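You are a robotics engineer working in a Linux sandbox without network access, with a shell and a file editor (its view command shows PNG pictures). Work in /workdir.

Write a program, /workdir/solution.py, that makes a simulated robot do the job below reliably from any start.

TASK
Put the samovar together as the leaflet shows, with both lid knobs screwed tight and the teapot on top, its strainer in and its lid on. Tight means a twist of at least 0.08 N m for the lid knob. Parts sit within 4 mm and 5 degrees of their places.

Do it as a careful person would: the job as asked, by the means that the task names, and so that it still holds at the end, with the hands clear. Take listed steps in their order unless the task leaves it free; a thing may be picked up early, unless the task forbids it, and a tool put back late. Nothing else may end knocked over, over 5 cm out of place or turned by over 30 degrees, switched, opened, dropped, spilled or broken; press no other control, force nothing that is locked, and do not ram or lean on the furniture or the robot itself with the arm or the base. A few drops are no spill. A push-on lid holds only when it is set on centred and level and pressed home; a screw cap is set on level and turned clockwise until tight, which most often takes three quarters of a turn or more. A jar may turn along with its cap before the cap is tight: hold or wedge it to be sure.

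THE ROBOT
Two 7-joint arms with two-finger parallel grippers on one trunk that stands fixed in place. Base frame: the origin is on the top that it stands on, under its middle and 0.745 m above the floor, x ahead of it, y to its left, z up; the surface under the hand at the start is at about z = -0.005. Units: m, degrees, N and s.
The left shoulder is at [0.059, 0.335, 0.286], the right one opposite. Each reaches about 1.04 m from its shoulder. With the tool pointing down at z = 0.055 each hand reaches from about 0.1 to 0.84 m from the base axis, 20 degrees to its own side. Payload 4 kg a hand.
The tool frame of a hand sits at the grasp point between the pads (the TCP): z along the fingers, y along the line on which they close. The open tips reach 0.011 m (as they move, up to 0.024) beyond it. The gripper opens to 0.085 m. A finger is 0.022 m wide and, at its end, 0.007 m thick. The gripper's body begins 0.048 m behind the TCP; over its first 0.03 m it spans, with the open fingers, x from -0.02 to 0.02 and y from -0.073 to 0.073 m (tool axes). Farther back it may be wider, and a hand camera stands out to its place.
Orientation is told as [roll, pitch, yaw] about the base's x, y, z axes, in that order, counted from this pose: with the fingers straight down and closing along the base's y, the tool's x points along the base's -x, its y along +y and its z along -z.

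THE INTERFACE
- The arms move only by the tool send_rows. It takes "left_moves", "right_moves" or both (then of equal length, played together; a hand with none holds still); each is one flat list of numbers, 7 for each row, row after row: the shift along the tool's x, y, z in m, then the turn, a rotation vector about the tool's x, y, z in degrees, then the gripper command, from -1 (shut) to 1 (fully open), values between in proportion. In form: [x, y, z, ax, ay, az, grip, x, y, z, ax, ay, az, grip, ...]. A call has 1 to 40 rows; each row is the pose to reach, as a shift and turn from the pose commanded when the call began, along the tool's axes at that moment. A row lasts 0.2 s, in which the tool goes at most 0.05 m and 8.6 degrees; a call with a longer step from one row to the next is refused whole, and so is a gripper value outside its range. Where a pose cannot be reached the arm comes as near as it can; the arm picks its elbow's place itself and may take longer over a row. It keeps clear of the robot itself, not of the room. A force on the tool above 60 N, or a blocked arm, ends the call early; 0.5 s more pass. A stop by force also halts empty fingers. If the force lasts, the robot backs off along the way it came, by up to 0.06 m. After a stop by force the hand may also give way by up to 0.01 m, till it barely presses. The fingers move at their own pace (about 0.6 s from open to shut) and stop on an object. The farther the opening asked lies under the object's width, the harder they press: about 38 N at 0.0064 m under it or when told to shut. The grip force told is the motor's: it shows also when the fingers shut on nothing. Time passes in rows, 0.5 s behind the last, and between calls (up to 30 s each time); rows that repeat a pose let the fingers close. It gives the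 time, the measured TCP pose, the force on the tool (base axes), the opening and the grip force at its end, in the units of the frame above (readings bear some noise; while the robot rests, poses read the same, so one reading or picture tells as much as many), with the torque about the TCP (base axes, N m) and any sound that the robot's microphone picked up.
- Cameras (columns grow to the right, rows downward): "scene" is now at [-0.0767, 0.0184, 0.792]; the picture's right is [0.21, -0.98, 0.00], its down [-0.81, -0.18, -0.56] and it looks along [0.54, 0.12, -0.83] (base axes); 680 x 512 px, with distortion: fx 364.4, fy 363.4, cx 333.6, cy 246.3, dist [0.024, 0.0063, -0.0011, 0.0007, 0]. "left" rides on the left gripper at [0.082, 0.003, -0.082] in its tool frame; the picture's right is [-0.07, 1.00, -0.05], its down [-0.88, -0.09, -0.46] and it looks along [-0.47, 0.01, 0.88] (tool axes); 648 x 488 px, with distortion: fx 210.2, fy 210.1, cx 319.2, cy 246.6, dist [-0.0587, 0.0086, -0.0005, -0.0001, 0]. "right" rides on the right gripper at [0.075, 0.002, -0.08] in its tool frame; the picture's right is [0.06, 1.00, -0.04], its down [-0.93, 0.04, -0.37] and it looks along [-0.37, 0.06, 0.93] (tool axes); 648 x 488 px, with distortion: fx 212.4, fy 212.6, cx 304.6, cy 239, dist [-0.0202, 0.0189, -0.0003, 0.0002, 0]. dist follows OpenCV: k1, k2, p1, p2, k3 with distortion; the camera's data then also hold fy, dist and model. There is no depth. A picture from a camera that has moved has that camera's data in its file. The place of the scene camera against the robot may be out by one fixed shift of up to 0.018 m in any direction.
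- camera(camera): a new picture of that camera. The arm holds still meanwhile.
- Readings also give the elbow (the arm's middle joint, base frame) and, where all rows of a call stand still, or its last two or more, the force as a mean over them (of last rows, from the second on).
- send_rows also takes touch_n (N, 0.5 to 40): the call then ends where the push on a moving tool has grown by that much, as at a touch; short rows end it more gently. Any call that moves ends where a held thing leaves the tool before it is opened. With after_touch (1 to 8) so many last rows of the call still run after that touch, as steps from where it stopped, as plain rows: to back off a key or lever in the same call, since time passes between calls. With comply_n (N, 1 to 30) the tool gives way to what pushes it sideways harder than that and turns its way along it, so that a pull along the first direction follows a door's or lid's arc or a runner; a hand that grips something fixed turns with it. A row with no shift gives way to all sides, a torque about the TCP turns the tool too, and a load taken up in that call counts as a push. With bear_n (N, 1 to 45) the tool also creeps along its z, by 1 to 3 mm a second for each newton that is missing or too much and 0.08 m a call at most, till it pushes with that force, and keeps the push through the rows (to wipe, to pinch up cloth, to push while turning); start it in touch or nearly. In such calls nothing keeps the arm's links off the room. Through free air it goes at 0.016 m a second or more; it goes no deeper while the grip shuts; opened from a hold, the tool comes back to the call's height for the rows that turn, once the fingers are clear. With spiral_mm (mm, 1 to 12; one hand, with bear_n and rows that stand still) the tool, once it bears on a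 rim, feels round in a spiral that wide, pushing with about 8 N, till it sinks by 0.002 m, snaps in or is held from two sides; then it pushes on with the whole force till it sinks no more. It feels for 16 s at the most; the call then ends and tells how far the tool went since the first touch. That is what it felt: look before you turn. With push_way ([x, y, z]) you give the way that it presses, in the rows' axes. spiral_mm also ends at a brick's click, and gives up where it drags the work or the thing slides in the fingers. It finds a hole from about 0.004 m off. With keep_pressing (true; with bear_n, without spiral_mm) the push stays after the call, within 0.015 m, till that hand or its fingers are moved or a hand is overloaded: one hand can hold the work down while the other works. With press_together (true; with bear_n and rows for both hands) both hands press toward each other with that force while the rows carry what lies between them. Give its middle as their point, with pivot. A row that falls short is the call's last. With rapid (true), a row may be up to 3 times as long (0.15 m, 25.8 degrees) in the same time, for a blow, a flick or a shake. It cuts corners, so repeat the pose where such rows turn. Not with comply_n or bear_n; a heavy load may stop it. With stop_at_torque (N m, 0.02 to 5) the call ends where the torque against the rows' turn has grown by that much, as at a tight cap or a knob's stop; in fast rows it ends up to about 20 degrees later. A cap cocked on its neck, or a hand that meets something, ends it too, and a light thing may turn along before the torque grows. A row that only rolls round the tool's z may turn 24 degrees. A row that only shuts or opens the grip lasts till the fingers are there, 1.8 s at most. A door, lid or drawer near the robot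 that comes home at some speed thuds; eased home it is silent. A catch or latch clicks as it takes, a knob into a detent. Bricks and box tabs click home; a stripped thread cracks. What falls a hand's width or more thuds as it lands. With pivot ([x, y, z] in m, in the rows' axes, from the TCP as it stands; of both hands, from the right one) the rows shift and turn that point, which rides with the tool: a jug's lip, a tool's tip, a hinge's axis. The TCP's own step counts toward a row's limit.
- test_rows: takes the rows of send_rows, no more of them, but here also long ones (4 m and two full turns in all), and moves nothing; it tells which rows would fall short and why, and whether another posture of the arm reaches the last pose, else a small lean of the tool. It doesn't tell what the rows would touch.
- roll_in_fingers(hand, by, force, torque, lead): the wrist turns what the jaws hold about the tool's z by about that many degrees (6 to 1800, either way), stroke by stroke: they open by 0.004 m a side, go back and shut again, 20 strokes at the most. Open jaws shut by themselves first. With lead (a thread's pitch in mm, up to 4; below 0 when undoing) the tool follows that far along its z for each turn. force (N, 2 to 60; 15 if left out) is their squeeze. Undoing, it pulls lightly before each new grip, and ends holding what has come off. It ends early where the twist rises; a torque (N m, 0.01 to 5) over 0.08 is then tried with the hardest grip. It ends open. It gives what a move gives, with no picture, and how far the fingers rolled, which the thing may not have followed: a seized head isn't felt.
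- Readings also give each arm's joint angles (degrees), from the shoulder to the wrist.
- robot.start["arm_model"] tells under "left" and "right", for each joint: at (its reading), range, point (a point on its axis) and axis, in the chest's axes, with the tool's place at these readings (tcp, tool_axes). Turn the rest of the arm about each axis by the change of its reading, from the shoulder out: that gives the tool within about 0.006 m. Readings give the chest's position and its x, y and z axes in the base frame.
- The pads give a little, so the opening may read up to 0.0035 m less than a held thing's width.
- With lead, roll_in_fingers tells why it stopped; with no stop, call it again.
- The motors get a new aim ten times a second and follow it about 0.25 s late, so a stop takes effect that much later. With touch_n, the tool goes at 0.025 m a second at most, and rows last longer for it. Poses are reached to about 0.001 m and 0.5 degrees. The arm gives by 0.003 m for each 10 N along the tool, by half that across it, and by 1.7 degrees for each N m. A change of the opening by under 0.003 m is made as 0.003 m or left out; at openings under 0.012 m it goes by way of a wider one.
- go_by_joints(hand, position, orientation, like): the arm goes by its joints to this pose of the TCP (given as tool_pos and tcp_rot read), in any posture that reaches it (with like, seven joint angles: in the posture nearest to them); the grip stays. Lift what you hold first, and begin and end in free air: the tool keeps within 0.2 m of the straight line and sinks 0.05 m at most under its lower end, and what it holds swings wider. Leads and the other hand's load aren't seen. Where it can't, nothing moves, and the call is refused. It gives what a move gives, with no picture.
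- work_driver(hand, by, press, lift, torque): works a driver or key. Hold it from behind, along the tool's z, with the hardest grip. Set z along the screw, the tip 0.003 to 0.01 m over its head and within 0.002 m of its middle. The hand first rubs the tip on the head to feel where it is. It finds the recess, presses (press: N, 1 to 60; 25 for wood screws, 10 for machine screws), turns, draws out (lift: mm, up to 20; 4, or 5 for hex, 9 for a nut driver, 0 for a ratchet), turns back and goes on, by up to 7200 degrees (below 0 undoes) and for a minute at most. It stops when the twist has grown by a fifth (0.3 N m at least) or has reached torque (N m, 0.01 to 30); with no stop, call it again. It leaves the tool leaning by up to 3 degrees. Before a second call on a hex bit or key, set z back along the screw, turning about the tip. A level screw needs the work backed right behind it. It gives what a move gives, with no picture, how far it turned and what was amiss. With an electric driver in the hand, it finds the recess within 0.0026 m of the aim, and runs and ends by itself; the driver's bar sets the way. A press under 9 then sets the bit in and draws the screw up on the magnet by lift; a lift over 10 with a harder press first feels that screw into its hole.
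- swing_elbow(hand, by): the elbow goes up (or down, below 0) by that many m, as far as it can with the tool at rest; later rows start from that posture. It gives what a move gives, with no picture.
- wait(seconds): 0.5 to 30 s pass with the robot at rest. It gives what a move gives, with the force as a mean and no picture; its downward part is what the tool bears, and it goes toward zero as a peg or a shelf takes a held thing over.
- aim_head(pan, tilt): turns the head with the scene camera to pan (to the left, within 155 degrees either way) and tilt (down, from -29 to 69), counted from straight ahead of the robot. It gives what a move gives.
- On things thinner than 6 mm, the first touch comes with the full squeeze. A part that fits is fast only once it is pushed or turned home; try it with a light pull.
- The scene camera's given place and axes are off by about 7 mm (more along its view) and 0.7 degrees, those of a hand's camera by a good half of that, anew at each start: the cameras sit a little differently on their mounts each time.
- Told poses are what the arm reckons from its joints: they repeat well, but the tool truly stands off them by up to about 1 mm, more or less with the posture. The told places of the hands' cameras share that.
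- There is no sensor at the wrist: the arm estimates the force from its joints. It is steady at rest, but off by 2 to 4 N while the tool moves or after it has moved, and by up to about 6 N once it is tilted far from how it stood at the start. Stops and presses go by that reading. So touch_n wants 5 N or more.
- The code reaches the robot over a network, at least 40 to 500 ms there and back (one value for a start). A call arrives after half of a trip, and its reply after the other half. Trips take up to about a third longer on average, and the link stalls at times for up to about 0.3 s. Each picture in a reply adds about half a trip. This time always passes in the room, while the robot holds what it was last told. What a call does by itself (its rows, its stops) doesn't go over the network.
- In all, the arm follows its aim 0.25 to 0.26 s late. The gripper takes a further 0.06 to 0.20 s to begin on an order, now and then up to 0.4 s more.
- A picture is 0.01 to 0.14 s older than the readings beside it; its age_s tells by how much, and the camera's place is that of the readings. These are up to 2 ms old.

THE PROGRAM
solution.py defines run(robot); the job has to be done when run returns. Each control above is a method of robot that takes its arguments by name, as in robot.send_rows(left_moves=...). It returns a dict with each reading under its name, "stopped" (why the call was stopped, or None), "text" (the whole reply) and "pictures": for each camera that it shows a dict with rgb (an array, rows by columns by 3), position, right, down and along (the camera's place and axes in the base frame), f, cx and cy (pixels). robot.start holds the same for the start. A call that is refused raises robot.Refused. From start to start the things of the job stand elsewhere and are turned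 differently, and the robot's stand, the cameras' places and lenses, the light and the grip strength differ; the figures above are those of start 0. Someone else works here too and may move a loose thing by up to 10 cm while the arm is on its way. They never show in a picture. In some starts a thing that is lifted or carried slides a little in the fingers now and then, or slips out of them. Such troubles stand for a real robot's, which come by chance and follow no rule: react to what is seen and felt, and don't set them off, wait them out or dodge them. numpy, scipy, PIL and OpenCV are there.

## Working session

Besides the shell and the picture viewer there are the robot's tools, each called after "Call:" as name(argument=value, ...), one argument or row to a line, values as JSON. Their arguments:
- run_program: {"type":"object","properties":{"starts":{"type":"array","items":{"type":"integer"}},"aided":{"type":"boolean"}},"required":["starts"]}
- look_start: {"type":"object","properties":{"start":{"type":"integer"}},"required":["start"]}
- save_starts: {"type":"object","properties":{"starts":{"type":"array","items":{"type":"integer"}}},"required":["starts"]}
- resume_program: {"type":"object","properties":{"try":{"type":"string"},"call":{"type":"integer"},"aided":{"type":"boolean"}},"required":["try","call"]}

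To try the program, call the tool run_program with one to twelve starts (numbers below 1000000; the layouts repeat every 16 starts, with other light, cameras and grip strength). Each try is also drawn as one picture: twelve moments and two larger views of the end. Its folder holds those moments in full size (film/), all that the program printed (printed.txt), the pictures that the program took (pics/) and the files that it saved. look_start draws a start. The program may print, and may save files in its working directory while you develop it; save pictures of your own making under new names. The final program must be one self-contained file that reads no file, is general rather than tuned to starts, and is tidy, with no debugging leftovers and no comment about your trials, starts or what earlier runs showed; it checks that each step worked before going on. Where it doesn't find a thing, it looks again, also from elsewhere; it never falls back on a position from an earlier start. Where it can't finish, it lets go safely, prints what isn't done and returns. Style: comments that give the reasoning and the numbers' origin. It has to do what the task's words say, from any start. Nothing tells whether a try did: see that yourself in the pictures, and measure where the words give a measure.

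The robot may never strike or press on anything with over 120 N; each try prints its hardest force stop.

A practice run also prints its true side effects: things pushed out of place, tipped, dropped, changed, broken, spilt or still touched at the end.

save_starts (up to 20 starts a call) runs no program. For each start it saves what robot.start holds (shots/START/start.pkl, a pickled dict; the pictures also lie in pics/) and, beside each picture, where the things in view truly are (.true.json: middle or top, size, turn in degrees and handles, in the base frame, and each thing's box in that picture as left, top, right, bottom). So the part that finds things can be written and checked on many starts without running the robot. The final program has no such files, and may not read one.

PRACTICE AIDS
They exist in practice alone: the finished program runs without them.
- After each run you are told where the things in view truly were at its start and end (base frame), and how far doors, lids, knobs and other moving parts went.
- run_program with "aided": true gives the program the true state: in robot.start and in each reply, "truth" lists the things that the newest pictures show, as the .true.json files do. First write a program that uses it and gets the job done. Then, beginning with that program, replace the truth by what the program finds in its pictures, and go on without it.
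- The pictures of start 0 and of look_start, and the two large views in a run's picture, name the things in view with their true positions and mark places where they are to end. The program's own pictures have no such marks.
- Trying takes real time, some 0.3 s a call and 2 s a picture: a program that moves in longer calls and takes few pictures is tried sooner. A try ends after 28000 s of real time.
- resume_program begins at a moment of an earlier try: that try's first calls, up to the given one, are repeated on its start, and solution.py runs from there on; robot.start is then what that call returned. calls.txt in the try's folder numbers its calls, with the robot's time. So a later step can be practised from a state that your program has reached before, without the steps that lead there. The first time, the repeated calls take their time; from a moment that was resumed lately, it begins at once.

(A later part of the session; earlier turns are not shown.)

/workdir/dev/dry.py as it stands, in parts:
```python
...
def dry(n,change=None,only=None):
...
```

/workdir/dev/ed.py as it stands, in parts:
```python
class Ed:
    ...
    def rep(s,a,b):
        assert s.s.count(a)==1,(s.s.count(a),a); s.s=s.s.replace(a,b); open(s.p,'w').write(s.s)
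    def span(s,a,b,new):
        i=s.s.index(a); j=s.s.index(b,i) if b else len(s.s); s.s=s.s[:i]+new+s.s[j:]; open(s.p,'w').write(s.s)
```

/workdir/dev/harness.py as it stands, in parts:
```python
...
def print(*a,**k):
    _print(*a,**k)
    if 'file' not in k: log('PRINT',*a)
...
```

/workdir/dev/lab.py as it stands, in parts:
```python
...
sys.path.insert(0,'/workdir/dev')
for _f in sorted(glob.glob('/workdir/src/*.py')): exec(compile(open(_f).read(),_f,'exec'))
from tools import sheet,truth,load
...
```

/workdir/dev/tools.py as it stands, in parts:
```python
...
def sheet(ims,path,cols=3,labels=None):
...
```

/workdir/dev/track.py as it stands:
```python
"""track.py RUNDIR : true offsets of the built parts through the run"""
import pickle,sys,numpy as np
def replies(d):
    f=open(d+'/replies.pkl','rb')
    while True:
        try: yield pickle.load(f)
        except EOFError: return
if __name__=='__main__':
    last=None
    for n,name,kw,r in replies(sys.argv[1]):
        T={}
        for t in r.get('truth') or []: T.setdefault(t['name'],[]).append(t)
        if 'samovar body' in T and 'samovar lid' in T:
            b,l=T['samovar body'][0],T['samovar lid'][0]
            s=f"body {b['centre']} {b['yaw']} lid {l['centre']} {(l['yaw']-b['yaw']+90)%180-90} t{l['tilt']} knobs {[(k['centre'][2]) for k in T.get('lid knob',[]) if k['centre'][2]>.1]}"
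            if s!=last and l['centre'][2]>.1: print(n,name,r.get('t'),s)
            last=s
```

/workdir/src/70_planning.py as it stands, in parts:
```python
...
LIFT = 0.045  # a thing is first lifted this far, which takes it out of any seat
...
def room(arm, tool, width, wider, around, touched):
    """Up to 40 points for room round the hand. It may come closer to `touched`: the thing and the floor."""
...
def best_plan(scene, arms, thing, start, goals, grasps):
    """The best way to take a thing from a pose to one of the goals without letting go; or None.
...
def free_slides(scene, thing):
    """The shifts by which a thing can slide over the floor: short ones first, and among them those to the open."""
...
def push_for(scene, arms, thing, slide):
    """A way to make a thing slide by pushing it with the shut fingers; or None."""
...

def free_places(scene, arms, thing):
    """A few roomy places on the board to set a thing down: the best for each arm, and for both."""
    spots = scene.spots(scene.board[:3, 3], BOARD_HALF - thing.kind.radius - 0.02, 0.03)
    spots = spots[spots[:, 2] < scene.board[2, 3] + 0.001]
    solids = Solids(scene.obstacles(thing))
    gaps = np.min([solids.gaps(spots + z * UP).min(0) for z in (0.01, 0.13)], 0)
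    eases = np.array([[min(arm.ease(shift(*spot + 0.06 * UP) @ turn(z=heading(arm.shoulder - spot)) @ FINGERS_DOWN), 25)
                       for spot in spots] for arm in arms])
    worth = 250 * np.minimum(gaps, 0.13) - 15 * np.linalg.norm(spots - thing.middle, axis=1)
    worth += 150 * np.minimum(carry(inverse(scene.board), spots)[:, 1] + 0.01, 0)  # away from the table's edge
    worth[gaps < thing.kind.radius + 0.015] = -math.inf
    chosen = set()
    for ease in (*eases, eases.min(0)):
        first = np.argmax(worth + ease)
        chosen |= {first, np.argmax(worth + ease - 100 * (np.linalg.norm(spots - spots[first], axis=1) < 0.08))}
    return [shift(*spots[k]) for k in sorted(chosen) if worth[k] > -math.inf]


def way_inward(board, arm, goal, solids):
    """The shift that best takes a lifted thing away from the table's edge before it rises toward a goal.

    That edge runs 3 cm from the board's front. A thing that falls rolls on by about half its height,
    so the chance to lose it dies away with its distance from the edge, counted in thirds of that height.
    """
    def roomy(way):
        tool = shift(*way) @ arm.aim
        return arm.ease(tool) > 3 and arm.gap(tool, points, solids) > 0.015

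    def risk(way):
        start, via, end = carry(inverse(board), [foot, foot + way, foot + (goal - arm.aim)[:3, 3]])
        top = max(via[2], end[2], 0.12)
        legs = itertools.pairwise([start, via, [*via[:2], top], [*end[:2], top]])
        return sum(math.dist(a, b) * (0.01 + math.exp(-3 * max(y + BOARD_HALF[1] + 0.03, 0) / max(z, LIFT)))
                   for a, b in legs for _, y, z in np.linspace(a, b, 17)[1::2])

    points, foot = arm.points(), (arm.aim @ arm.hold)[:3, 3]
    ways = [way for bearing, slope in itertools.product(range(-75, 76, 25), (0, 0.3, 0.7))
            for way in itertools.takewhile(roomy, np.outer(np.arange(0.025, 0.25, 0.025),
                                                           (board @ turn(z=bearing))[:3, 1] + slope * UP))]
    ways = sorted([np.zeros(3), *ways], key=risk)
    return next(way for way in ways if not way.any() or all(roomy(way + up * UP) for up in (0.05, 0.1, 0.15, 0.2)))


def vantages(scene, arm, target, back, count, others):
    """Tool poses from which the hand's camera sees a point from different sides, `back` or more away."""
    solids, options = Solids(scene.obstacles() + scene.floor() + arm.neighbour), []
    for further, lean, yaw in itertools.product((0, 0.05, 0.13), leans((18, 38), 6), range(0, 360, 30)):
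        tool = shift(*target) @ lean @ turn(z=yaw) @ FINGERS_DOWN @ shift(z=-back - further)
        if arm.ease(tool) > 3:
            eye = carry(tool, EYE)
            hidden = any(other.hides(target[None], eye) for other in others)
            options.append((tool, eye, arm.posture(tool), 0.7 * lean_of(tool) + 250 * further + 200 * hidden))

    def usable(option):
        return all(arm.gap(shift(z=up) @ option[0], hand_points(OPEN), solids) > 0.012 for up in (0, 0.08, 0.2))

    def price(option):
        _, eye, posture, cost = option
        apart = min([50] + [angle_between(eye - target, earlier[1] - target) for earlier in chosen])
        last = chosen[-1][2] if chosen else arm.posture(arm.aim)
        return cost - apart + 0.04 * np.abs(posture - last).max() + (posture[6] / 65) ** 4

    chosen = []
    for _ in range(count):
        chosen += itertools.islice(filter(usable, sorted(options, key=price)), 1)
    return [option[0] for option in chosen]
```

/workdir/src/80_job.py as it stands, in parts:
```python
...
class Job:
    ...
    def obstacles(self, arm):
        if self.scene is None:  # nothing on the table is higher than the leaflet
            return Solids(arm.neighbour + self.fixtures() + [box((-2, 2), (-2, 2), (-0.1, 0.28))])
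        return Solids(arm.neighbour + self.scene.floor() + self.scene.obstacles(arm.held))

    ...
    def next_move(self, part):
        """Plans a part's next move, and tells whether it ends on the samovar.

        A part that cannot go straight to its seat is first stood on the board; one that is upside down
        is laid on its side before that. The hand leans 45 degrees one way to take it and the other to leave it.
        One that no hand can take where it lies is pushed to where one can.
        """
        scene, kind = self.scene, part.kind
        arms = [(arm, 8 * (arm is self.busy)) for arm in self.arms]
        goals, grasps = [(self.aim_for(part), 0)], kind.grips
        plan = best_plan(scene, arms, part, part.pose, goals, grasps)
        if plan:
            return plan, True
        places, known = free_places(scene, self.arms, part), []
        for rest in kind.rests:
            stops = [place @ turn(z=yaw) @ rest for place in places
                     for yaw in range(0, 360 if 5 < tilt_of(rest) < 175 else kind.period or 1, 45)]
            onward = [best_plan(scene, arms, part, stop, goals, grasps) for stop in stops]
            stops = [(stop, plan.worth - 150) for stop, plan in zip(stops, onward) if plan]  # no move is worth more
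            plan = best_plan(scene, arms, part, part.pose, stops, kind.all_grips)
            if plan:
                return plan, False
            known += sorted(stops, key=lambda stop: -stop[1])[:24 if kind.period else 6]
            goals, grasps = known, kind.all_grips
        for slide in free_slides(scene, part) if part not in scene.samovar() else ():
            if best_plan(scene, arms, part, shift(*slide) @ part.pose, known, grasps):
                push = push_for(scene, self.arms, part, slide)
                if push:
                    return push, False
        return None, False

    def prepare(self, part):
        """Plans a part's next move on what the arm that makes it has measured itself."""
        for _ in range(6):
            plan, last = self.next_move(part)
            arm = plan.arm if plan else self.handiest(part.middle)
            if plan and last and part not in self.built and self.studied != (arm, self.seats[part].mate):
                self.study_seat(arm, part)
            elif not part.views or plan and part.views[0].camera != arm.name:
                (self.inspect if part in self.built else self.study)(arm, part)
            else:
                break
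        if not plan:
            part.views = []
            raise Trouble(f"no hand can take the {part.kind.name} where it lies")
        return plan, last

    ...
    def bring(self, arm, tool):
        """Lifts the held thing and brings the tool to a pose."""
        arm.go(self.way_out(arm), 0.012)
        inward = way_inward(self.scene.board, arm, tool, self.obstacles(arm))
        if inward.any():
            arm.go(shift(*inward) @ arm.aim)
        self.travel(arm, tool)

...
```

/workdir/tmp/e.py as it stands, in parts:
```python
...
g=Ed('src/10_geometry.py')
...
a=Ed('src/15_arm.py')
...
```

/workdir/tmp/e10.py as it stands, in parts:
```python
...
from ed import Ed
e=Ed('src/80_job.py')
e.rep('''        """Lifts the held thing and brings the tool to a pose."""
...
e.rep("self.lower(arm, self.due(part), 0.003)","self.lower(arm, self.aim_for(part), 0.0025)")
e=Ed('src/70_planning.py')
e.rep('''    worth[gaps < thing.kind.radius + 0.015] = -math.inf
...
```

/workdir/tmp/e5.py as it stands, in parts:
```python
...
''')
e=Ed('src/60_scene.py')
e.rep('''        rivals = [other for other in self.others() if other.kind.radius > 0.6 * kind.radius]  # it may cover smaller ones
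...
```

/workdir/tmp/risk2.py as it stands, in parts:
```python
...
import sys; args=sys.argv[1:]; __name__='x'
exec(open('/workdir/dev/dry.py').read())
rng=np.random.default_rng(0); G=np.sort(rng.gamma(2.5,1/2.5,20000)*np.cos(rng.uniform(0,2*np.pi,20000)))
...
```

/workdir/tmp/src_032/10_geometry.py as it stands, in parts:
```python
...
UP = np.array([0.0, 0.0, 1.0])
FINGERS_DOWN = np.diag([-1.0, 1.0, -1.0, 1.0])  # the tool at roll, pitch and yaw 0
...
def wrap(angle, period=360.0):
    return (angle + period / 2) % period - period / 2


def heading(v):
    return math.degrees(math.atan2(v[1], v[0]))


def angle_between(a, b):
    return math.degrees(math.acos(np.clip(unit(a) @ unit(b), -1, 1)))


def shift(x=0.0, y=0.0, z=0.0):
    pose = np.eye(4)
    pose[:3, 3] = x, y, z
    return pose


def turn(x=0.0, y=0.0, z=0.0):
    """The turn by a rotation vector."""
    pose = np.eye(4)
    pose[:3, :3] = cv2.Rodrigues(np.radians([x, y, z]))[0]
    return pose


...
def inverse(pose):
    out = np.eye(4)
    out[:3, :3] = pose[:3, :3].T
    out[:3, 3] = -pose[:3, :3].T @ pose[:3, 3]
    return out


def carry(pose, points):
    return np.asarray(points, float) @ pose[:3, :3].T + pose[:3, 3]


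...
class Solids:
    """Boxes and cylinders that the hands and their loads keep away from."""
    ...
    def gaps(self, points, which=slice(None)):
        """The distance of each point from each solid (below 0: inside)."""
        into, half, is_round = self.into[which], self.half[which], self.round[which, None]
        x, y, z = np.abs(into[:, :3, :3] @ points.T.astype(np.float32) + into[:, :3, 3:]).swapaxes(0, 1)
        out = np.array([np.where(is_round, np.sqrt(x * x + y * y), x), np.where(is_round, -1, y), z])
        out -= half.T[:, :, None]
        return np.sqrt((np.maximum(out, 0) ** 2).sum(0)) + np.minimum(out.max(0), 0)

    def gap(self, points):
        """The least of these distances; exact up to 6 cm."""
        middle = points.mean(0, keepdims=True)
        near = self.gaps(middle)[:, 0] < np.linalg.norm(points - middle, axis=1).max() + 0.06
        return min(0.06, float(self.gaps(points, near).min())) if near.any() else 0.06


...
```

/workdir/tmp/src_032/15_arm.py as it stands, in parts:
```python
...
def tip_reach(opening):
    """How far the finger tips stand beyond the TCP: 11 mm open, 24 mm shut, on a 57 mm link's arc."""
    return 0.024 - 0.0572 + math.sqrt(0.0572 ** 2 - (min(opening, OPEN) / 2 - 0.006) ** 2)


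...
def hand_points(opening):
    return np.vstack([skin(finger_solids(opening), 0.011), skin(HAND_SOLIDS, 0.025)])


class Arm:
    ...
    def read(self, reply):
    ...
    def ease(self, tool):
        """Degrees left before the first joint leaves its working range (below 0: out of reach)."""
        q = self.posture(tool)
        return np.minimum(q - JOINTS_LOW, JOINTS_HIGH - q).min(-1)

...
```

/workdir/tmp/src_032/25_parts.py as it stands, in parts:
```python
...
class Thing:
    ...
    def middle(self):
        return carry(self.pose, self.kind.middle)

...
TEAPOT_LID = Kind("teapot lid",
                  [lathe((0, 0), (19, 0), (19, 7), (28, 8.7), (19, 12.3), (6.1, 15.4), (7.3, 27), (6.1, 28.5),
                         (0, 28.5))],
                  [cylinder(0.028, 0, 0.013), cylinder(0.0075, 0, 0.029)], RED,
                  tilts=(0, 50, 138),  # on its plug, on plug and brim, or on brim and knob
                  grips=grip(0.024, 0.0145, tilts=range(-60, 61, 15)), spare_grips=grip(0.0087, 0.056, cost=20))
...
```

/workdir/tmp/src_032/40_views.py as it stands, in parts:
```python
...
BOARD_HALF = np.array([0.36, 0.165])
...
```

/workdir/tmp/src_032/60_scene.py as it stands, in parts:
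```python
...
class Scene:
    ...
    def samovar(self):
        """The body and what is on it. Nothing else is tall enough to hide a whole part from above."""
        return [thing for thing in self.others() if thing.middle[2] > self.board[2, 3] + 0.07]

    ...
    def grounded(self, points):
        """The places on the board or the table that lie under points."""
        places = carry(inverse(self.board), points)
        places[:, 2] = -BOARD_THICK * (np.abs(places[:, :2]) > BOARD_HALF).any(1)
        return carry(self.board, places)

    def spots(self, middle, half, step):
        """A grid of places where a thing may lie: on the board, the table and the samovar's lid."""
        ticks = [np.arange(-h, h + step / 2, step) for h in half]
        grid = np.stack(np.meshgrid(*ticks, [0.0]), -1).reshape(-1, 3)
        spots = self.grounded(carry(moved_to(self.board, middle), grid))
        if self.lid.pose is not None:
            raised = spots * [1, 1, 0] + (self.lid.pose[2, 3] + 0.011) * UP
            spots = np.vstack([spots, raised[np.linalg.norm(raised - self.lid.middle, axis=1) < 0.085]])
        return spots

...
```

```bash
cd /workdir; export OMP_NUM_THREADS=1 OPENBLAS_NUM_THREADS=1; python3 - <<'E'
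import sys; sys.path.insert(0,'dev')
from ed import Ed
e=Ed('src/60_scene.py')
e.rep('''    def spots(self, middle, half, step):''','''    def inland(self, points):
        """How far points lie within the table's edge, which runs 3 cm in front of the board."""
        return np.maximum(carry(inverse(self.board), points)[..., 1] + BOARD_HALF[1] + 0.03, 0)

    def spots(self, middle, half, step):''')
e=Ed('src/70_planning.py')
e.rep('''def free_places(scene''','''def safety(scene, places):
    """Points taken off for setting a thing down on the half of the board that is next to the table's edge."""
    return 150 * np.minimum(scene.inland(places) - 0.185, 0)


def free_places(scene''')
e.rep('''thing.middle, axis=1)
    worth += 150 * np.minimum(carry(inverse(scene.board), spots)[:, 1] + 0.01, 0)  # away from the table's edge
''','''thing.middle, axis=1) + safety(scene, spots)
''')
e.span('def way_inward','def vantages','''def way_inward(scene, arm, goal, solids):
    """The shift that best takes a lifted thing away from the table's edge before it rises toward a goal.

    A thing that falls rolls on by about half its height, to any side. So the chance to lose it dies away with
    its distance from the edge, counted in thirds of that height. A small share on top stands for the way's length.
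    """
    def roomy(way):
        tool = shift(*way) @ arm.aim
        return arm.ease(tool) > 3 and arm.gap(tool, points, solids) > 0.015

    def risk(way):
        via, end = foot + way, (goal @ arm.hold)[:3, 3]
        corners = np.array([foot, via, via, end])
        corners[2:, 2] = max(via[2], end[2], 0.12)
        places = np.linspace(corners[:-1], corners[1:], 17)[1::2]
        chances = np.exp(-3 * scene.inland(places) / np.maximum(places[..., 2], LIFT)) + 0.01
        return chances.mean(0) @ np.linalg.norm(np.diff(corners, axis=0), axis=1)

    points, foot, ways = arm.points(), (arm.aim @ arm.hold)[:3, 3], [np.zeros(3)]
    for bearing, slope in itertools.product(range(-75, 76, 25), (0, 0.3, 0.7)):
        step = 0.025 * ((scene.board @ turn(z=bearing))[:3, 1] + slope * UP)
        ways += itertools.takewhile(roomy, np.outer(range(1, 10), step))
    return next(way for way in sorted(ways, key=risk)
                if not way.any() or all(roomy(way + up * UP) for up in (0.05, 0.1, 0.15, 0.2)))


''')
e=Ed('src/80_job.py')
e.rep("way_inward(self.scene.board, arm","way_inward(self.scene, arm")
e.rep('''            stops = [(stop, plan.worth - 150) for stop, plan in zip(stops, onward) if plan]  # no move is worth more
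''','''            stops = [(stop, plan.worth + safety(scene, stop[:3, 3]) - 150)  # no move is worth more than 150
                     for stop, plan in zip(stops, onward) if plan]
''')
E
(python3 dev/risk.py 0 1 2 3 4 5 6 7 > tmp/r0.txt 2>&1 & python3 dev/risk.py 8 9 10 11 12 13 14 15 > tmp/r1.txt 2>&1; wait); cat tmp/r0.txt tmp/r1.txt | sed -e 's/cron.*//'
```

```text
0 665s False cpu0.2 tape:1/20 lidd:0/27 lidb:0/23 lidb:0/44 lidb:0/35 lidb:0/36 lidb:0/39 lidb:0/24 
1 692s False cpu0.2 tape:1/20 lidd:0/36 lidb:1/40 lidb:0/43 lidb:0/29 lidb:0/32 lidb:0/43 lidb:0/24 
2 680s False cpu0.3 tape:0/20 lidd:0/26 lidb:0/34 lidb:0/48 lidb:0/32 lidb:1/28 lidb:0/48 lidb:0/24 
3 681s False cpu0.2 tape:0/21 lidd:0/28 lidb:0/44 lidb:0/38 lidb:0/30 lidb:0/41 lidb:0/38 lidb:0/26 
4 653s False cpu0.2 tape:0/19 lidd:0/27 lidb:0/25 lidb:0/32 lidb:0/27 lidb:0/49 lidb:1/23 
5 662s False cpu0.2 tape:1/29 lidd:0/28 lidb:13/49 lidb:0/35 lidb:0/35 lidb:0/44 lidb:0/25 
6 657s False cpu0.2 tape:0/20 lidd:0/33 lidb:0/42 lidb:0/37 lidb:0/41 lidb:0/17 
7 674s False cpu0.3 tape:0/23 lidd:0/23 lidb:0/40 lidb:1/46 lidb:0/17 lidb:1/40 lidb:1/27 
mean 0.61 %
8 688s False cpu0.3 tape:1/27 lidd:0/20 lidb:3/46 lidb:0/22 lidb:2/49 lidb:0/49 lidb:0/17 
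9 619s False cpu0.2 tape:0/29 lidd:0/28 lidb:0/57 lidb:0/34 lidb:0/50 lidb:0/24 
10 621s False cpu0.2 tape:1/34 lidd:0/30 lidb:0/48 lidb:0/30 lidb:0/34 lidb:0/44 lidb:0/23 
11 635s False cpu0.2 tape:1/23 lidd:0/31 lidb:3/47 lidb:0/43 lidb:0/29 lidb:0/44 lidb:0/26 
12 680s False cpu0.2 tape:1/29 lidd:0/27 lidb:0/42 lidb:0/21 lidb:0/36 lidb:0/45 lidb:0/17 
13 673s False cpu0.2 tape:0/27 lidd:0/27 lidb:0/33 lidb:0/38 lidb:0/33 lidb:0/37 lidb:0/37 lidb:0/26 
14 691s False cpu0.2 tape:0/31 lidd:0/27 lidb:2/38 lidb:0/49 lidb:0/35 lidb:1/37 lidb:0/22 
15 647s False cpu0.2 tape:1/31 lidd:0/27 lidb:0/48 lidb:0/17 lidb:0/30 lidb:0/31 lidb:0/29 
mean 0.60 %
```

```bash
cd /workdir; export OMP_NUM_THREADS=1 OPENBLAS_NUM_THREADS=1; ( (timeout 270 python3 dev/mc.py 0 far 500 14; timeout 270 python3 dev/mc.py 6 far 500 10) > tmp/r0.txt 2>&1 & (timeout 270 python3 dev/mc.py 2 near 500 12; timeout 270 python3 dev/mc.py 7 far 500 10) > tmp/r1.txt 2>&1; wait); cat tmp/r0.txt tmp/r1.txt | cut -c1-150
```

```text
500 10 [ 0.269 -0.12 ] [0.26 0.18] t100 h54 135s cpu11 tape:r10/90w tape:l50/50w tape:r0/0w
501 14 [ 0.117 -0.077] [0.34 0.13] t72 h62 156s cpu33 PUSHl40/3 tape:l8/80w tape:l32/40 tape:l0/0w
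502 3 [-0.104  0.085] [ 0.44 -0.19] t100 h-63 153s cpu21 PUSHr40/3 tape:r0/100w tape:r40/60w tape:r0/0w
503 4 [ 0.403 -0.216] [0.3 0.4] t100 h-107 17s cpu17 <no hand can take the tap handle where it lies>
504 14 [-0.401 -0.006] [ 0.68 -0.27] t100 h29 103s cpu3 tape:l50/50w tape:l0/0w
505 12 [ 0.17  -0.242] [0.44 0.28] t72 h-137 93s cpu5 tape:l32/40 tape:l0/0
506 9 [-0.097 -0.061] [ 0.43 -0.12] t100 h-103 136s cpu17 PUSHr60/3 tape:l45/55w tape:r0/0w
507 11 [ 0.275 -0.163] [0.31 0.27] t100 h44 132s cpu9 tape:r10/90w tape:l40/60w tape:l0/0w
508 8 [-0.237  0.134] [ 0.74 -0.04] t72 h-122 129s cpu18 tape:r8/80w tape:l32/40 tape:l0/0w
509 15 [0.373 0.009] [0.1  0.16] t100 h1 25s cpu11 <no hand can take the tap handle where it lies>
510 4 [-0.411 -0.18 ] [ 0.81 -0.24] t72 h-175 120s cpu15 tape:r18/90w tape:r32/40 tape:r0/0w
511 12 [-0.045 -0.137] [0.52 0.05] t72 h-175 98s cpu5 tape:r32/40 tape:r0/0
512 5 [ 0.38  -0.232] [0.27 0.37] t100 h-143 92s cpu4 tape:l45/55w tape:r0/0w
513 15 [ 0.159 -0.212] [0.41 0.19] t100 h-46 21s cpu37 <no hand can take the tap handle where it lies>
500 10 [0.296 0.017] [0.15 0.09] t75 h-81 68s cpu2 strr:l46/30
501 14 [ 0.117 -0.077] [0.34 0.13] t180 h126 109s cpu16 strr:l45/135w strr:r45/30
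502 3 [-0.104  0.085] [ 0.44 -0.19] t75 h-63 103s cpu15 strr:r21/90 strr:l45/30
503 4 [-0.213  0.039] [ 0.51 -0.23] t75 h-36 81s cpu10 strr:r0/75 strr:r46/30
504 14 [-0.401 -0.006] [ 0.68 -0.27] t75 h29 67s cpu2 strr:l45/30
505 12 [ 0.17  -0.242] [0.44 0.28] t180 h142 103s cpu12 strr:r45/135w strr:r45/30
506 9 [-0.097 -0.061] [ 0.43 -0.12] t75 h-103 66s cpu2 strr:l45/30
507 11 [-0.223 -0.004] [ 0.57 -0.19] t75 h-48 71s cpu2 strr:l46/30
508 8 [-0.237  0.134] [ 0.74 -0.04] t180 h137 98s cpu13 strr:l60/120w strr:l46/30
509 15 [0.373 0.009] [0.1  0.16] t75 h1 102s cpu13 strr:r15/90 strr:l46/30
500 10 [ 0.074 -0.097] [0.39 0.03] t90 h-81 177s cpu4 lidb:l45/45 lidb:l0/0
501 14 [-0.066 -0.08 ] [0.48 0.01] t180 h126 212s cpu15 lidb:l30/150 lidb:r30/60 lidb:r0/0
502 3 [-0.097  0.094] [ 0.43 -0.19] t90 h-63 232s cpu34 PUSHr40/3 lidb:r15/90 lidb:r45/45 lidb:r0/0
503 4 [0.002 0.126] [ 0.31 -0.13] t90 h-36 21s cpu46 <no hand can take the lid knob where it lies>
504 14 [0.116 0.018] [0.28 0.06] t90 h29 24s cpu50 <no hand can take the lid knob where it lies>
505 12 [-0.076 -0.005] [ 0.45 -0.07] t90 h-109 24s cpu40 <no hand can take the lid knob where it lies>
506 9 [-0.081  0.069] [ 0.32 -0.19] t90 h-103 27s cpu47 <no hand can take the lid knob where it lies>
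507 11 [0.01  0.118] [ 0.31 -0.12] t90 h-48 243s cpu29 PUSHr40/3 lidb:l15/90 lidb:l45/45 lidb:l0/0
500 10 [0.296 0.017] [0.15 0.09] t138 h-82 96s cpu14 tead:r33/105w tead:r5/45
501 14 [ 0.117 -0.077] [0.34 0.13] t138 h-27 87s cpu12 tead:r33/105w tead:r20/30
502 3 [-0.104  0.085] [ 0.44 -0.19] t138 h-63 25s cpu84 <no hand can take the teapot lid where it lies>
503 4 [-0.213  0.039] [ 0.51 -0.23] t138 h-36 114s cpu46 tead:r3/135w tead:r48/90w tead:r50/0
504 14 [-0.401 -0.006] [ 0.68 -0.27] t138 h30 104s cpu16 tead:l48/90w tead:r50/0
505 12 [ 0.17  -0.242] [0.44 0.28] t138 h133 98s cpu17 tead:l33/105w tead:r50/0
506 9 [-0.097 -0.061] [ 0.43 -0.12] t138 h-104 105s cpu16 tead:l33/105w tead:r50/0
507 11 [-0.223 -0.004] [ 0.57 -0.19] t138 h-48 107s cpu14 tead:l35/105w tead:r50/0
508 8 [-0.237  0.134] [ 0.74 -0.04] t138 h148 120s cpu49 tead:r15/150w tead:r48/90w tead:r5/45
509 15 [0.373 0.009] [0.1  0.16] t138 h1 121s cpu33 tead:r12/150w tead:r48/90w tead:r5/45
```

```bash
cd /workdir; export OMP_NUM_THREADS=1 OPENBLAS_NUM_THREADS=1; sed -i "s#glob.glob('/workdir/src/\*.py')#glob.glob(os.environ.get('SRC','/workdir/src')+'/*.py')#" dev/lab.py; export SRC=/workdir/tmp/src_032; ( (for s in 503 509 513; do python3 dev/mc.py 0 far $s 1; done; python3 dev/mc.py 7 far 502 1) > tmp/r0.txt 2>&1 & (timeout 470 python3 dev/mc.py 2 near 503 4) > tmp/r1.txt 2>&1; wait); cat tmp/r0.txt tmp/r1.txt | cut -c1-150
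```

```text
503 4 [ 0.403 -0.216] [0.3 0.4] t100 h-107 125s cpu10 tape:l20/80w tape:l50/50w tape:l15/15w
509 15 [0.373 0.009] [0.1  0.16] t100 h1 161s cpu33 PUSHr20/3 tape:r5/105w tape:l45/55w tape:r0/0w
513 15 [ 0.159 -0.212] [0.41 0.19] t100 h-46 21s cpu39 <no hand can take the tap handle where it lies>
502 3 [-0.104  0.085] [ 0.44 -0.19] t138 h-63 25s cpu68 <no hand can take the teapot lid where it lies>
503 4 [0.002 0.126] [ 0.31 -0.13] t90 h-36 21s cpu43 <no hand can take the lid knob where it lies>
504 14 [0.116 0.018] [0.28 0.06] t90 h29 24s cpu56 <no hand can take the lid knob where it lies>
505 12 [-0.076 -0.005] [ 0.45 -0.07] t90 h-109 24s cpu42 <no hand can take the lid knob where it lies>
506 9 [-0.081  0.069] [ 0.32 -0.19] t90 h-103 27s cpu53 <no hand can take the lid knob where it lies>
```

```bash
cd /workdir; export OMP_NUM_THREADS=1 OPENBLAS_NUM_THREADS=1; cat > dev/why.py <<'E'
"""why.py PARTINDEX MODE SEED...: why no plan"""
import sys; A=sys.argv[1:]; sys.argv=sys.argv[:1]
exec(open('/workdir/dev/dry.py').read())
k,mode=int(A[0]),A[1]
class Done(Exception): pass
def setup(i):
    rng=np.random.default_rng(i); n=int(rng.integers(16)); got=[]
    def change(j,part):
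        sc=j.scene; kind=part.kind; S=Solids(sc.obstacles(part))
        while True:
            rest=kind.rests[-1 if kind is TEAPOT_LID else min(len(kind.rests)-1,int(os.environ.get("REST") or rng.choice([1,1,1,1,2,3])))]
            if mode=='near': p=carry(sc.body.pose@turn(z=rng.uniform(0,360)),[rng.uniform(0.07,0.15),0,0])
            else: p=carry(sc.board,[rng.uniform(-0.42,0.42),rng.uniform(-0.19,0.22),0])
            p=sc.spots(p,(0,0),0.01)[0]; P=shift(*p)@turn(z=rng.uniform(0,360))@rest
            if p[2]<0.05 and S.gap(carry(P,kind.skin))>0.001: break
        part.pose=P; got.extend([j,part]); raise Done
    try: dry(n,change,[k])
    except Done: return got
def plan_map(j,part,path=None):
    sc=j.scene; g=np.stack(np.meshgrid(np.linspace(-.55,.55,440),np.linspace(.45,-.25,280),[0.]),-1).reshape(-1,3); P=carry(sc.board,g); S=Solids(sc.obstacles(part)); im=np.full((len(g),3),255,np.uint8)
    im[(np.abs(g[:,:2])<BOARD_HALF).all(1)]=(255,220,200)
    for z,c in ((0.25,220),(0.13,180),(0.06,130),(0.015,60)): im[S.gaps(P+z*UP).min(0)<0]=c
    im=im.reshape(280,440,3)
    for x,y,_ in carry(inverse(sc.board)@part.pose,part.kind.skin): im[int((.45-y)*400),int((x+.55)*400)]=(0,0,255)
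    return im
if A[2:]:
  ims=[]
  for i in map(int,A[2:]):
    j,part=setup(i); sc=j.scene; sl=free_slides(sc,part); t0=time.time()
    ok=[s for s in sl if push_for(sc,j.arms,part,s)]
    print(i,len(sl),'slides; pushable',[(round(100*np.linalg.norm(s)),round(wrap(heading(s)-heading(sc.board[:,0])))) for s in ok],'%.0fs'%(time.time()-t0),flush=True)
    ims.append(plan_map(j,part))
  sheet(ims,f'tmp/why{k}.png',2,A[2:])
E
(python3 dev/why.py 2 near 503 504 505 506 > tmp/r0.txt 2>&1 & (python3 dev/why.py 0 far 503 509 513 502 )> tmp/r1.txt 2>&1; wait); cat tmp/r0.txt tmp/r1.txt | cut -c1-400; python3 -c "
import cv2,numpy as np
cv2.imwrite('tmp/a.png',np.hstack([cv2.imread('tmp/why2.png'),cv2.imread('tmp/why0.png')]))"
```

```text
503 33 slides; pushable [(3, -12), (3, -177), (3, 168), (3, 138), (3, 123), (6, -177)] 20s
504 55 slides; pushable [] 31s
505 39 slides; pushable [] 18s
506 52 slides; pushable [(3, 50), (3, 35), (3, 20)] 21s
503 56 slides; pushable [(3, -117), (3, -102), (3, -132), (3, -147), (3, -162), (3, -87), (3, -72), (3, -57), (3, 138), (3, -42), (3, 123), (3, -27), (3, 18), (3, 108), (3, 33), (3, -12), (3, 3), (3, 48), (3, 93), (3, 63), (3, 78), (6, -132), (6, -117), (6, -147), (6, -102), (6, -87), (6, -72), (6, -57), (6, 108), (9, -147), (6, 48), (6, 93), (6, 63), (6, 78), (6, -42), (9, -132), (6, 33), (6, -27
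509 36 slides; pushable [(3, 56), (3, 11), (3, 41), (3, 26), (6, 56), (6, 41), (6, 26), (6, 11), (9, 56)] 14s
513 31 slides; pushable [(3, -19)] 14s
502 42 slides; pushable [(3, -171), (3, -156), (3, -141), (3, -126), (6, -171), (3, 129), (6, -156), (3, 39), (3, 54), (3, 69), (6, -141), (3, 24), (3, 99), (3, 84), (3, 9), (3, -51), (9, -171), (9, -156), (6, 9), (9, -141)] 15s
```

View /workdir/tmp/a.png

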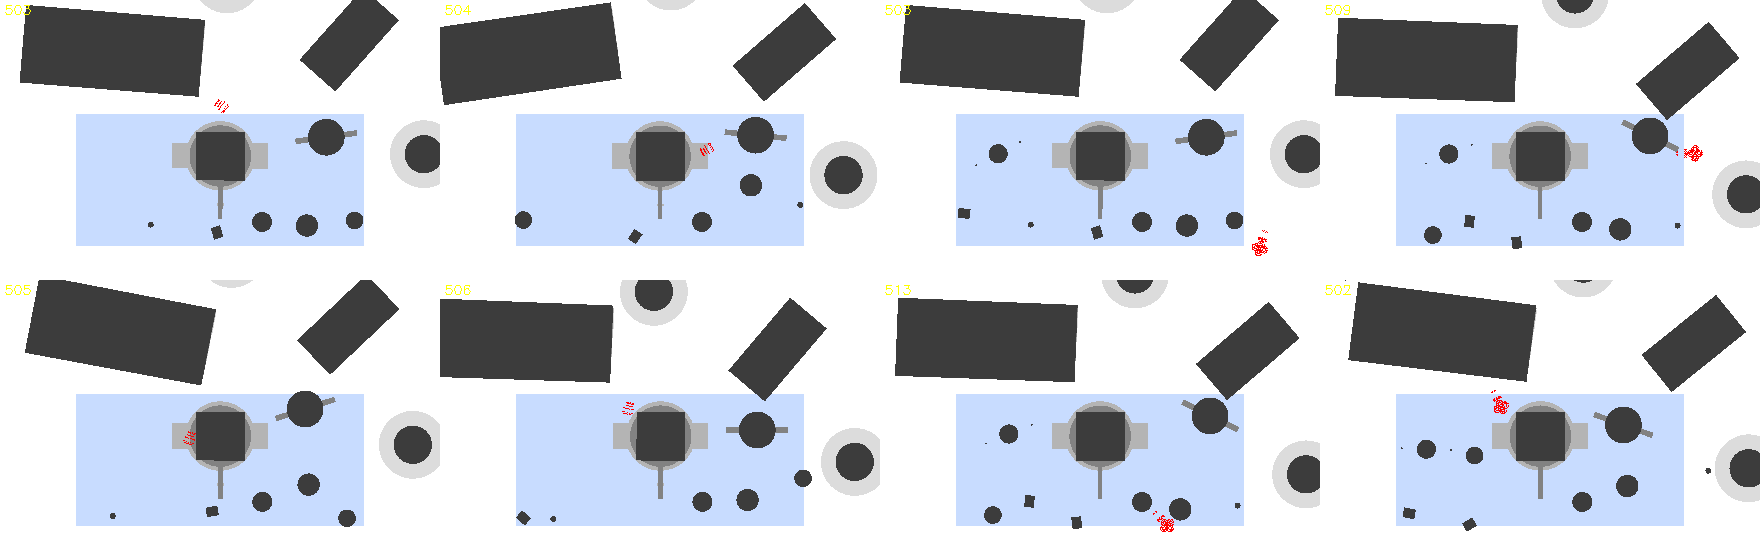

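```bash
cd /workdir; export OMP_NUM_THREADS=1 OPENBLAS_NUM_THREADS=1; cat > tmp/w2.py <<'E'
import sys; seeds=sys.argv[3:]; sys.argv=sys.argv[:3]
exec(open('/workdir/dev/why.py').read())
for i in map(int,seeds):
    j,part=setup(i); sc=j.scene; out=[]
    for BACK in (0.06,0.12):
        t0=time.time(); p=j.next_move(part)[0]; out.append(type(p).__name__+'%.0fs'%(time.time()-t0))
        if p is None: out.append(len([s for s in free_slides(sc,part) if push_for(sc,j.arms,part,s)]))
        if isinstance(p,Plan): break
    BACK=0.06
    print(i,carry(inverse(sc.body.pose),part.middle)[:2].round(3),*out,flush=True)
E
(timeout 570 python3 tmp/w2.py 2 near 503 504 508 509 510 511 512 513 > tmp/r0.txt 2>&1 & timeout 570 python3 tmp/w2.py 2 near 505 506 514 515 516 517 518 519 > tmp/r1.txt 2>&1; wait); cat tmp/r0.txt tmp/r1.txt | cut -c1-200
```

```text
503 [0.002 0.126] NoneType23s 6 NoneType23s 3
504 [0.116 0.017] NoneType33s 0 NoneType28s 0
508 [0.028 0.142] Plan4s
509 [ 0.113 -0.04 ] Plan1s
510 [-0.082  0.027] Push20s Push18s
511 [-0.087  0.03 ] Plan5s
512 [-0.006  0.141] Plan4s
513 [-0.011  0.112] NoneType19s 0 NoneType17s 0
505 [-0.076 -0.005] NoneType23s 0 NoneType21s 0
506 [-0.081  0.069] NoneType30s 3 NoneType22s 3
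514 [ 0.028 -0.078] NoneType68s 0 NoneType69s 0
515 [0.121 0.083] NoneType32s 9 NoneType28s 6
```

```bash
cd /workdir; export OMP_NUM_THREADS=1 OPENBLAS_NUM_THREADS=1; cat > tmp/w3.py <<'E'
import sys; seeds=sys.argv[3:]; sys.argv=sys.argv[:3]
exec(open('/workdir/dev/why.py').read())
for i in map(int,seeds):
    j,part=setup(i); sc=j.scene; print(i,carry(inverse(sc.body.pose),part.middle)[:2].round(3), 'busy',j.busy and j.busy.name)
    floor=Solids(sc.floor())
    for arm in j.arms:
        around=Solids(sc.obstacles(part)+arm.neighbour)
        for lean in (15,30,45,58,70):
            row=''
            for w in (0.0,0.045):
              row+='  '
              for b in range(0,360,15):
                best='.'
                for roll in (0,180,20,-20,160,200)+((90,270,45,135,225,315) if w==0 else ()):
                    T=shift(*sc.grounded(part.middle[None])[0]+0.013*UP)@turn(z=heading(sc.board[:,0])+b)@turn(y=lean)@turn(z=roll)@FINGERS_DOWN@shift(z=-tip_reach(w)+0.002)
                    if min(arm.ease(T),arm.ease(T@shift(z=-BACK)))<1: continue
                    pts=hand_points(w); best=max(best,'1')
                    if floor.gap(carry(T,pts))<0.001 or around.gap(carry(T,pts))<0.0015: continue
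                    best=max(best,'2')
                    if arm.gap(T,pts,around)<0.0015: continue
                    best=max(best,'3')
                    if room(arm,T,w,0,around,floor)>0: best='X'
                row+=best
            print(' ',arm.name[0],lean,row)
E
timeout 570 python3 tmp/w3.py 2 near 503 504 505 506 513 514 515
```

```text
503 [0.002 0.126] busy None
  l 15   11XXXX111111111111111111  111XXX111111111111111111
  l 30   .XXXX31111111111111111..  .11XX11111111111111111..
  l 45   ..322111.......111111...  ..122111.......111111...
  l 58   ..11111.........11111...  ..11111.........11111...
  l 70   ..1111...........11111..  ..1111...........11111..
  r 15   11X......111111111111111  111......111111111111111
  r 30   1XX.......11111111111111  111.......11111111111111
  r 45   X33.......11111111111111  111.......11111111111111
  r 58   111......111111111111111  111......111111111111111
  r 70   1111.....111111......111  1111.....1111111.....111
504 [0.116 0.017] busy None
  l 15   ...111111111111111111...  ...111111111111111111...
  l 30   ...111111111111111111...  ...111111111111111111...
  l 45   ...111311111111111111...  ...111111111111111111...
  l 58   ...1113311...11111111...  ...1111111...11111111...
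  l 70   ...11111.......111111...  ...11111.......111111...
  r 15   11111....111111111111111  11111....111111111111111
  r 30   11111....111111111111111  11111....111111111111111
  r 45   11111.....1111111....111  11111.....1111111....111
  r 58   11111.....111111.......1  11111.....111111.......1
  r 70   11111....111111.........  11111....111111.........
505 [-0.076 -0.005] busy None
  l 15   111111111111111111111111  111111111111111111111111
  l 30   ..11111111.....11111111.  ..11111111.....11111111.
  l 45   ..111111.........11111..  ..111111.........11111..
  l 58   ..11111..........11111..  ..11111..........11111..
  l 70   ..11111...........1111..  ..11111...........1111..
  r 15   11111..11111111111111111  11111..11111111111111111
  r 30   1111...11111111111111111  1111...11111111111111111
  r 45   111.....1111111.....1111  111.....1111111.....1111
  r 58   1111....111111........11  1111....111111........11
  r 70   1111...111111..........1  1111...111111.........11
506 [-0.081  0.069] busy None
  l 15   111111111111111111111111  111111111111111111111111
  l 30   .1111111.......1111111..  .1111111.......1111111..
  l 45   .111111.........111111..  .111111.........111111..
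  l 58   ..1111...........11111..  ..1111...........11111..
  l 70   ..1111...........11111..  ..1111...........11111..
  r 15   11.......111111111111111  11.......111111111111111
  r 30   11........1X111111111111  11........1X111111111111
  r 45   11.......1XXXX1111111111  11.......111331111111111
  r 58   11.......111111111111111  11.......111111111111111
  r 70   111.....1111111.....1111  111.....1111111.....1111
513 [-0.011  0.112] busy None
  l 15   111111111111111111111111  111111111111111111111111
  l 30   11XX3311......11111111..  11111111......11111111..
  l 45   .133111........111111...  .111111........111111...
  l 58   .11211..........11111...  .11111..........11111...
  l 70   .11111...........1111...  .11111...........1111...
  r 15   11......1111111111111111  11......1111111111111111
  r 30   11.......111111111111111  11.......111111111111111
  r 45   11.......111111111111111  11.......111111111111111
  r 58   11......1111111111111111  11......1111111111111111
  r 70   111.....1111111.....1111  111.....1111111.....1111
514 [ 0.028 -0.078] busy None
  l 15   ...11111111111111111111.  ...11111111111111111111.
  l 30   ...11111111111111111111.  ...11111111111111111111.
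  l 45   ...11111111...11111111..  ...11111111...11111111..
  l 58   ...111111.......111111..  ...111111.......111111..
  l 70   ...11111.........111111.  ...11111.........111111.
  r 15   111111111111111111111111  111111111111111111111111
  r 30   11111...111111111...1111  11111...1111111111.11111
  r 45   1111.....111111.......XX  1111.....111111.......11
  r 58   1111.....11111.........1  1111.....11111.........1
  r 70   11111...11111...........  11111...11111...........
515 [0.121 0.083] busy None
  l 15   ...11XXXXX11111111111...  ...111111111111111111...
  l 30   ...113XXXX11111111111...  ...111111111111111111...
  l 45   ...111233111111111111...  ...111111111111111111...
  l 58   ...11111211..11111111...  ...11111111..11111111...
  l 70   ....11111......1111111..  ....11111......1111111..
  r 15   11111X.....1111111111111  XXX111.....1111111111111
  r 30   111113....11111111111111  111111....11111111111111
  r 45   111111.....1111111111111  111111.....1111111111111
  r 58   111111.....111111......1  111111.....111111......1
  r 70   11111.....111111........  11111.....111111........
```

```bash
cd /workdir; for f in runs/02*/printed.txt runs/03*/printed.txt; do if grep -q "Not done" $f; then echo $f $(grep -c "practice drop" $f)p $(grep -c "left the tool" $f)R: $(grep Trouble $f | cut -c10-60 | sort | uniq -c | sort -rn | head -1); fi; done; ls -d runs/02* runs/03* | wc -l; cat runs/02*/printed.txt runs/03*/printed.txt | grep -c "practice drop";  cat runs/02*/printed.txt runs/03*/printed.txt | grep -c "left the tool"; grep "lid knob" tmp/falls.txt | cut -c10-100
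```

```text
runs/021_start98/printed.txt 0p 0R: 4 the right arm stopped: the arm fell short.
runs/022_start210/printed.txt 0p 1R: 14 no hand can take the teapot lid where it lies.
runs/022_start212/printed.txt 0p 0R: 15 no hand can take the lid knob where it lies.
runs/022_start213/printed.txt 0p 1R: 13 no hand can take the lid knob where it lies.
runs/022_start214/printed.txt 0p 0R: 6 the left hand can get no view of [-0.23 -0.01 0.01
runs/022_start215/printed.txt 0p 0R: 1 the right arm stopped: the arm fell short.
runs/022_start222/printed.txt 0p 0R: 4 the left arm stopped: the arm fell short.
runs/023_start232/printed.txt 0p 5R: 2 the left arm stopped: stopped in row 4 (left hand):
runs/024_start240/printed.txt 1p 1R: 6 the tap handle is not where it was.
runs/024_start241/printed.txt 1p 1R: 13 the strainer is not where it was.
runs/024_start243/printed.txt 4p 0R: 7 the strainer is not where it was.
runs/024_start245/printed.txt 5p 1R: 12 the teapot was not found.
runs/024_start246/printed.txt 1p 0R: 14 the fingers shut to 0 mm on the lid.
runs/024_start247/printed.txt 5p 0R: 15 the strainer is not where it was.
runs/024_start250/printed.txt 1p 0R: 15 the crown is not where it was.
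runs/024_start253/printed.txt 2p 0R: 11 the fingers shut to 0 mm on the lid.
runs/024_start255/printed.txt 3p 0R: 12 the crown is not where it was.
runs/026_start257/printed.txt 1p 0R: 13 no hand can take the lid knob where it lies.
runs/026_start259/printed.txt 1p 0R: 4 the right arm has no free way to [0.29 0.05 0.13].
runs/026_start271/printed.txt 4p 0R: 11 the strainer is not where it was.
runs/027_start287/printed.txt 0p 1R: 8 the tap handle is not where it was.
runs/030_start312/printed.txt 0p 2R: 14 the strainer is not where it was.
runs/032_start321/printed.txt 0p 2R: 14 the tap handle is not where it was.
99
58
63
0.02 t244 R [-0.32 -0.04] -> [-0.33 -0.03  0.06] d=0.01 t0
0.05 t245 R [-0.14 -0.13] -> [-0.14 -0.13  0.02] d=0.00 t0
0.05 t312 R [-0.14 -0.13] -> [-0.15 -0.13  0.06] d=0.00 t0
0.06 t274 R [-0.15 -0.12] -> [-0.14 -0.13  0.06] d=0.02 t90
0.11 t274 R [-0.15 -0.14] -> [-0.24 -0.13  0.01] d=0.08 t90
0.11 t307 R [-0.32  0.06] -> [-0.31  0.09  0.01] d=0.04 t90
0.12 t226 R [-0.21 -0.03] -> [-0.17  0.03  0.08] d=0.07 t90
0.12 t239 R [-0.06 -0.13] -> [-0.11 -0.06  0.01] d=0.08 t90
0.12 t243 p [-0.16 -0.13] -> [-0.18 -0.15  0.06] d=0.02 t90
0.12 t245 p [-0.09 -0.15] -> [-0.11 -0.15  0.01] d=0.02 t90
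0.12 t245 p [-0.17 -0.06] -> [-0.23 -0.02  0.06] d=0.08 t90
0.12 t248 R [-0.02 -0.15] -> [ 0.04 -0.12  0.01] d=0.07 t90
0.12 t255 p [-0.06 -0.13] -> [-0.07 -0.15  0.06] d=0.02 t90
0.12 t257 p [-0.19 -0.05] -> gone?
0.12 t264 R [-0.21 -0.01] -> [-0.16  0.11  0.01] d=0.12 t90
0.12 t267 p [-0.13 -0.14] -> [-0.16 -0.12  0.01] d=0.03 t90
0.12 t270 R [-0.22 -0.01] -> [-0.19 -0.04  0.01] d=0.04 t90
0.13 t241 R [-0.16 -0.14] -> [-0.07 -0.11  0.01] d=0.09 t90
0.13 t243 p [-0.33  0.05] -> [-0.33  0.06  0.01] d=0.01 t90
0.13 t267 p [-0.24 -0.04] -> [-0.16 -0.12  0.01] d=0.12 t90
0.14 t266 p [-0.24  0.07] -> [-0.18 -0.    0.06] d=0.09 t90
0.15 t256 p [-0.12 -0.07] -> gone?
0.15 t271 p [-0.16 -0.12] -> [-0.16 -0.15  0.06] d=0.03 t180
0.16 t255 p [-0.07 -0.12] -> [ 0.02 -0.07  0.01] d=0.10 t90
0.16 t270 p [-0.19 -0.06] -> [-0.11 -0.05  0.01] d=0.08 t90
0.17 t247 p [-0.19 -0.03] -> [-0.27 -0.14  0.01] d=0.14 t90
0.17 t264 p [-0.19 -0.05] -> [-0.3   0.06  0.01] d=0.16 t90
0.17 t270 R [-0.12 -0.01] -> [0.06 0.06 0.18] d=0.20 t0
0.21 t213 R [-0.08  0.01] -> gone?
0.21 t263 p [-0.1   0.01] -> [-0.06  0.06  0.18] d=0.07 t0
0.21 t271 p [-0.02 -0.02] -> [-0.09 -0.2   0.05] d=0.19 t180
0.22 t247 p [0.14 0.13] -> [0.17 0.07 0.01] d=0.07 t90
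0.23 t266 p [0.03 0.01] -> [-0.06 -0.07  0.06] d=0.13 t90
0.24 t270 p [0.02 0.04] -> [-0.12 -0.    0.02] d=0.14 t180
```

```bash
cd /workdir; export OMP_NUM_THREADS=1 OPENBLAS_NUM_THREADS=1; cat > tmp/w4.py <<'E'
import sys; seeds=sys.argv[3:]; sys.argv=sys.argv[:3]
exec(open('/workdir/dev/why.py').read())
for i in map(int,seeds):
    j,part=setup(i); sc=j.scene; print(i,carry(inverse(sc.board),part.middle)[:2].round(2),[carry(inverse(sc.board),p[:3,3])[:2].round(2).tolist() for p in free_places(sc,j.arms,part)])
E
python3 tmp/w4.py 0 far 503 509; SRC=/workdir/tmp/src_032 python3 tmp/w4.py 0 far 503 509
```

```text
503 [ 0.4  -0.16] [[-0.13, -0.02], [0.11, -0.02], [0.2, 0.01], [0.32, 0.01]]
509 [0.37 0.07] [[0.11, -0.02], [0.29, -0.02], [0.2, 0.01]]
503 [ 0.4  -0.16] [[-0.1, -0.05], [0.11, -0.02], [0.2, 0.01], [0.32, 0.01]]
509 [0.37 0.07] [[-0.1, -0.05], [0.11, -0.02], [0.29, -0.02], [0.2, 0.01]]
```

```bash
cd /workdir; export OMP_NUM_THREADS=1 OPENBLAS_NUM_THREADS=1; python3 - <<'E'
import sys; sys.path.insert(0,'dev')
from ed import Ed
e=Ed('src/70_planning.py')
e.span('    chosen = set()\n    for ease in (*eases','def way_inward','''    places = []
    for ease in [eases.min(0), *eases] * 2:
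        best = np.argmax(worth + ease)
        if worth[best] > -math.inf:
            places.append(shift(*spots[best]))
            worth[np.linalg.norm(spots - spots[best], axis=1) < 0.065] = -math.inf
    return places


''')
e.span('def way_inward','    def roomy','''def way_inward(scene, arm, goal, solids):
    """The shift that best takes a lifted thing to open ground before it rises toward a goal.

    Were it to slip out, it could be lost over the table's edge, or out of reach within 0.1 m of the body's axis.
    It would roll on by about half its height, to any side, so that chance dies away with the distance, counted
    in thirds of the height. A small share on top stands for the way's length.
    """
''')
e.rep('''        chances = np.exp(-3 * scene.inland(places) / np.maximum(places[..., 2], LIFT)) + 0.01
        return chances.mean(0) @''','''        outside = np.maximum(np.linalg.norm((places - scene.body.middle)[..., :2], axis=-1) - 0.1, 0)
        over, under = np.exp(-3 * np.array([scene.inland(places), outside]) / np.maximum(places[..., 2], LIFT))
        return (over + under / 4 + 0.01).mean(0) @''')
e=Ed('src/80_job.py')
e.span('        for slide in free_slides(scene, part) if','    def prepare','''        pushes = []
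        for slide in free_slides(scene, part) if part not in scene.samovar() else ():
            push = push_for(scene, self.arms, part, slide)
            if push and best_plan(scene, arms, part, shift(*slide) @ part.pose, known, grasps):
                return push, False
            if push:
                pushes.append((math.dist(part.middle + slide, ...), push))
        return None, False

''')
E
sed -n '/^def free_slides/,/^def push_for/p' src/70_planning.py | head -3
```

```text
def free_slides(scene, thing):
    """The shifts by which a thing can slide over the floor: short ones first, and among them those to the open."""
    points = carry(thing.pose, thing.kind.skin)
```

```bash
cd /workdir; export OMP_NUM_THREADS=1 OPENBLAS_NUM_THREADS=1; python3 - <<'E'
import sys; sys.path.insert(0,'dev')
from ed import Ed
e=Ed('src/80_job.py')
e.span('        pushes = []\n','    def prepare','''        slides = [] if part in scene.samovar() else free_slides(scene, part)
        enough = (slide for slide in slides if best_plan(scene, arms, part, shift(*slide) @ part.pose, known, grasps))
        nearer = (slide for place in places for slide in slides[::-1]
                  if angle_between(slide, (place - part.pose)[:3, 3]) < 65)
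        pushes = (push_for(scene, self.arms, part, slide) for slide in itertools.chain(enough, nearer))
        return next(filter(None, pushes), None), False

''')
e.rep("One that no hand can take where it lies is pushed to where one can.","One that no hand can take where it lies is pushed to where one can, or at least toward a free place.")
E
( (timeout 570 python3 dev/mc.py 2 near 503 1;  timeout 270 python3 dev/mc.py 2 near 506 1; for s in 503 509 513; do timeout 200 python3 dev/mc.py 0 far $s 1; done) > tmp/r0.txt 2>&1 & (timeout 270 python3 dev/mc.py 2 near 515 1; timeout 290 python3 dev/mc.py 7 far 502 1) > tmp/r1.txt 2>&1; wait); cat tmp/r0.txt tmp/r1.txt | cut -c1-190
```

```text
Still running in the background as job /tmp/bash_jobs.1000/74495ae2c48d (pid 12205).
```

```bash
cd /workdir; sleep 100; cat tmp/r0.txt tmp/r1.txt | cut -c1-190
```

```text
503 4 [0.002 0.126] [ 0.31 -0.13] t90 h-36 83s cpu115 PUSHl20/6 PUSHr40/3 <no hand can take the lid knob where it lies>
506 9 [-0.081  0.069] [ 0.32 -0.19] t90 h-103 27s cpu192 <no hand can take the lid knob where it lies>
509 15 [0.373 0.009] [0.1  0.16] t100 h1 99s cpu38 PUSHr20/3 tape:r5/105w tape:r60/40w <the right arm has no free way to [0.29 0.09 0.05]>
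```

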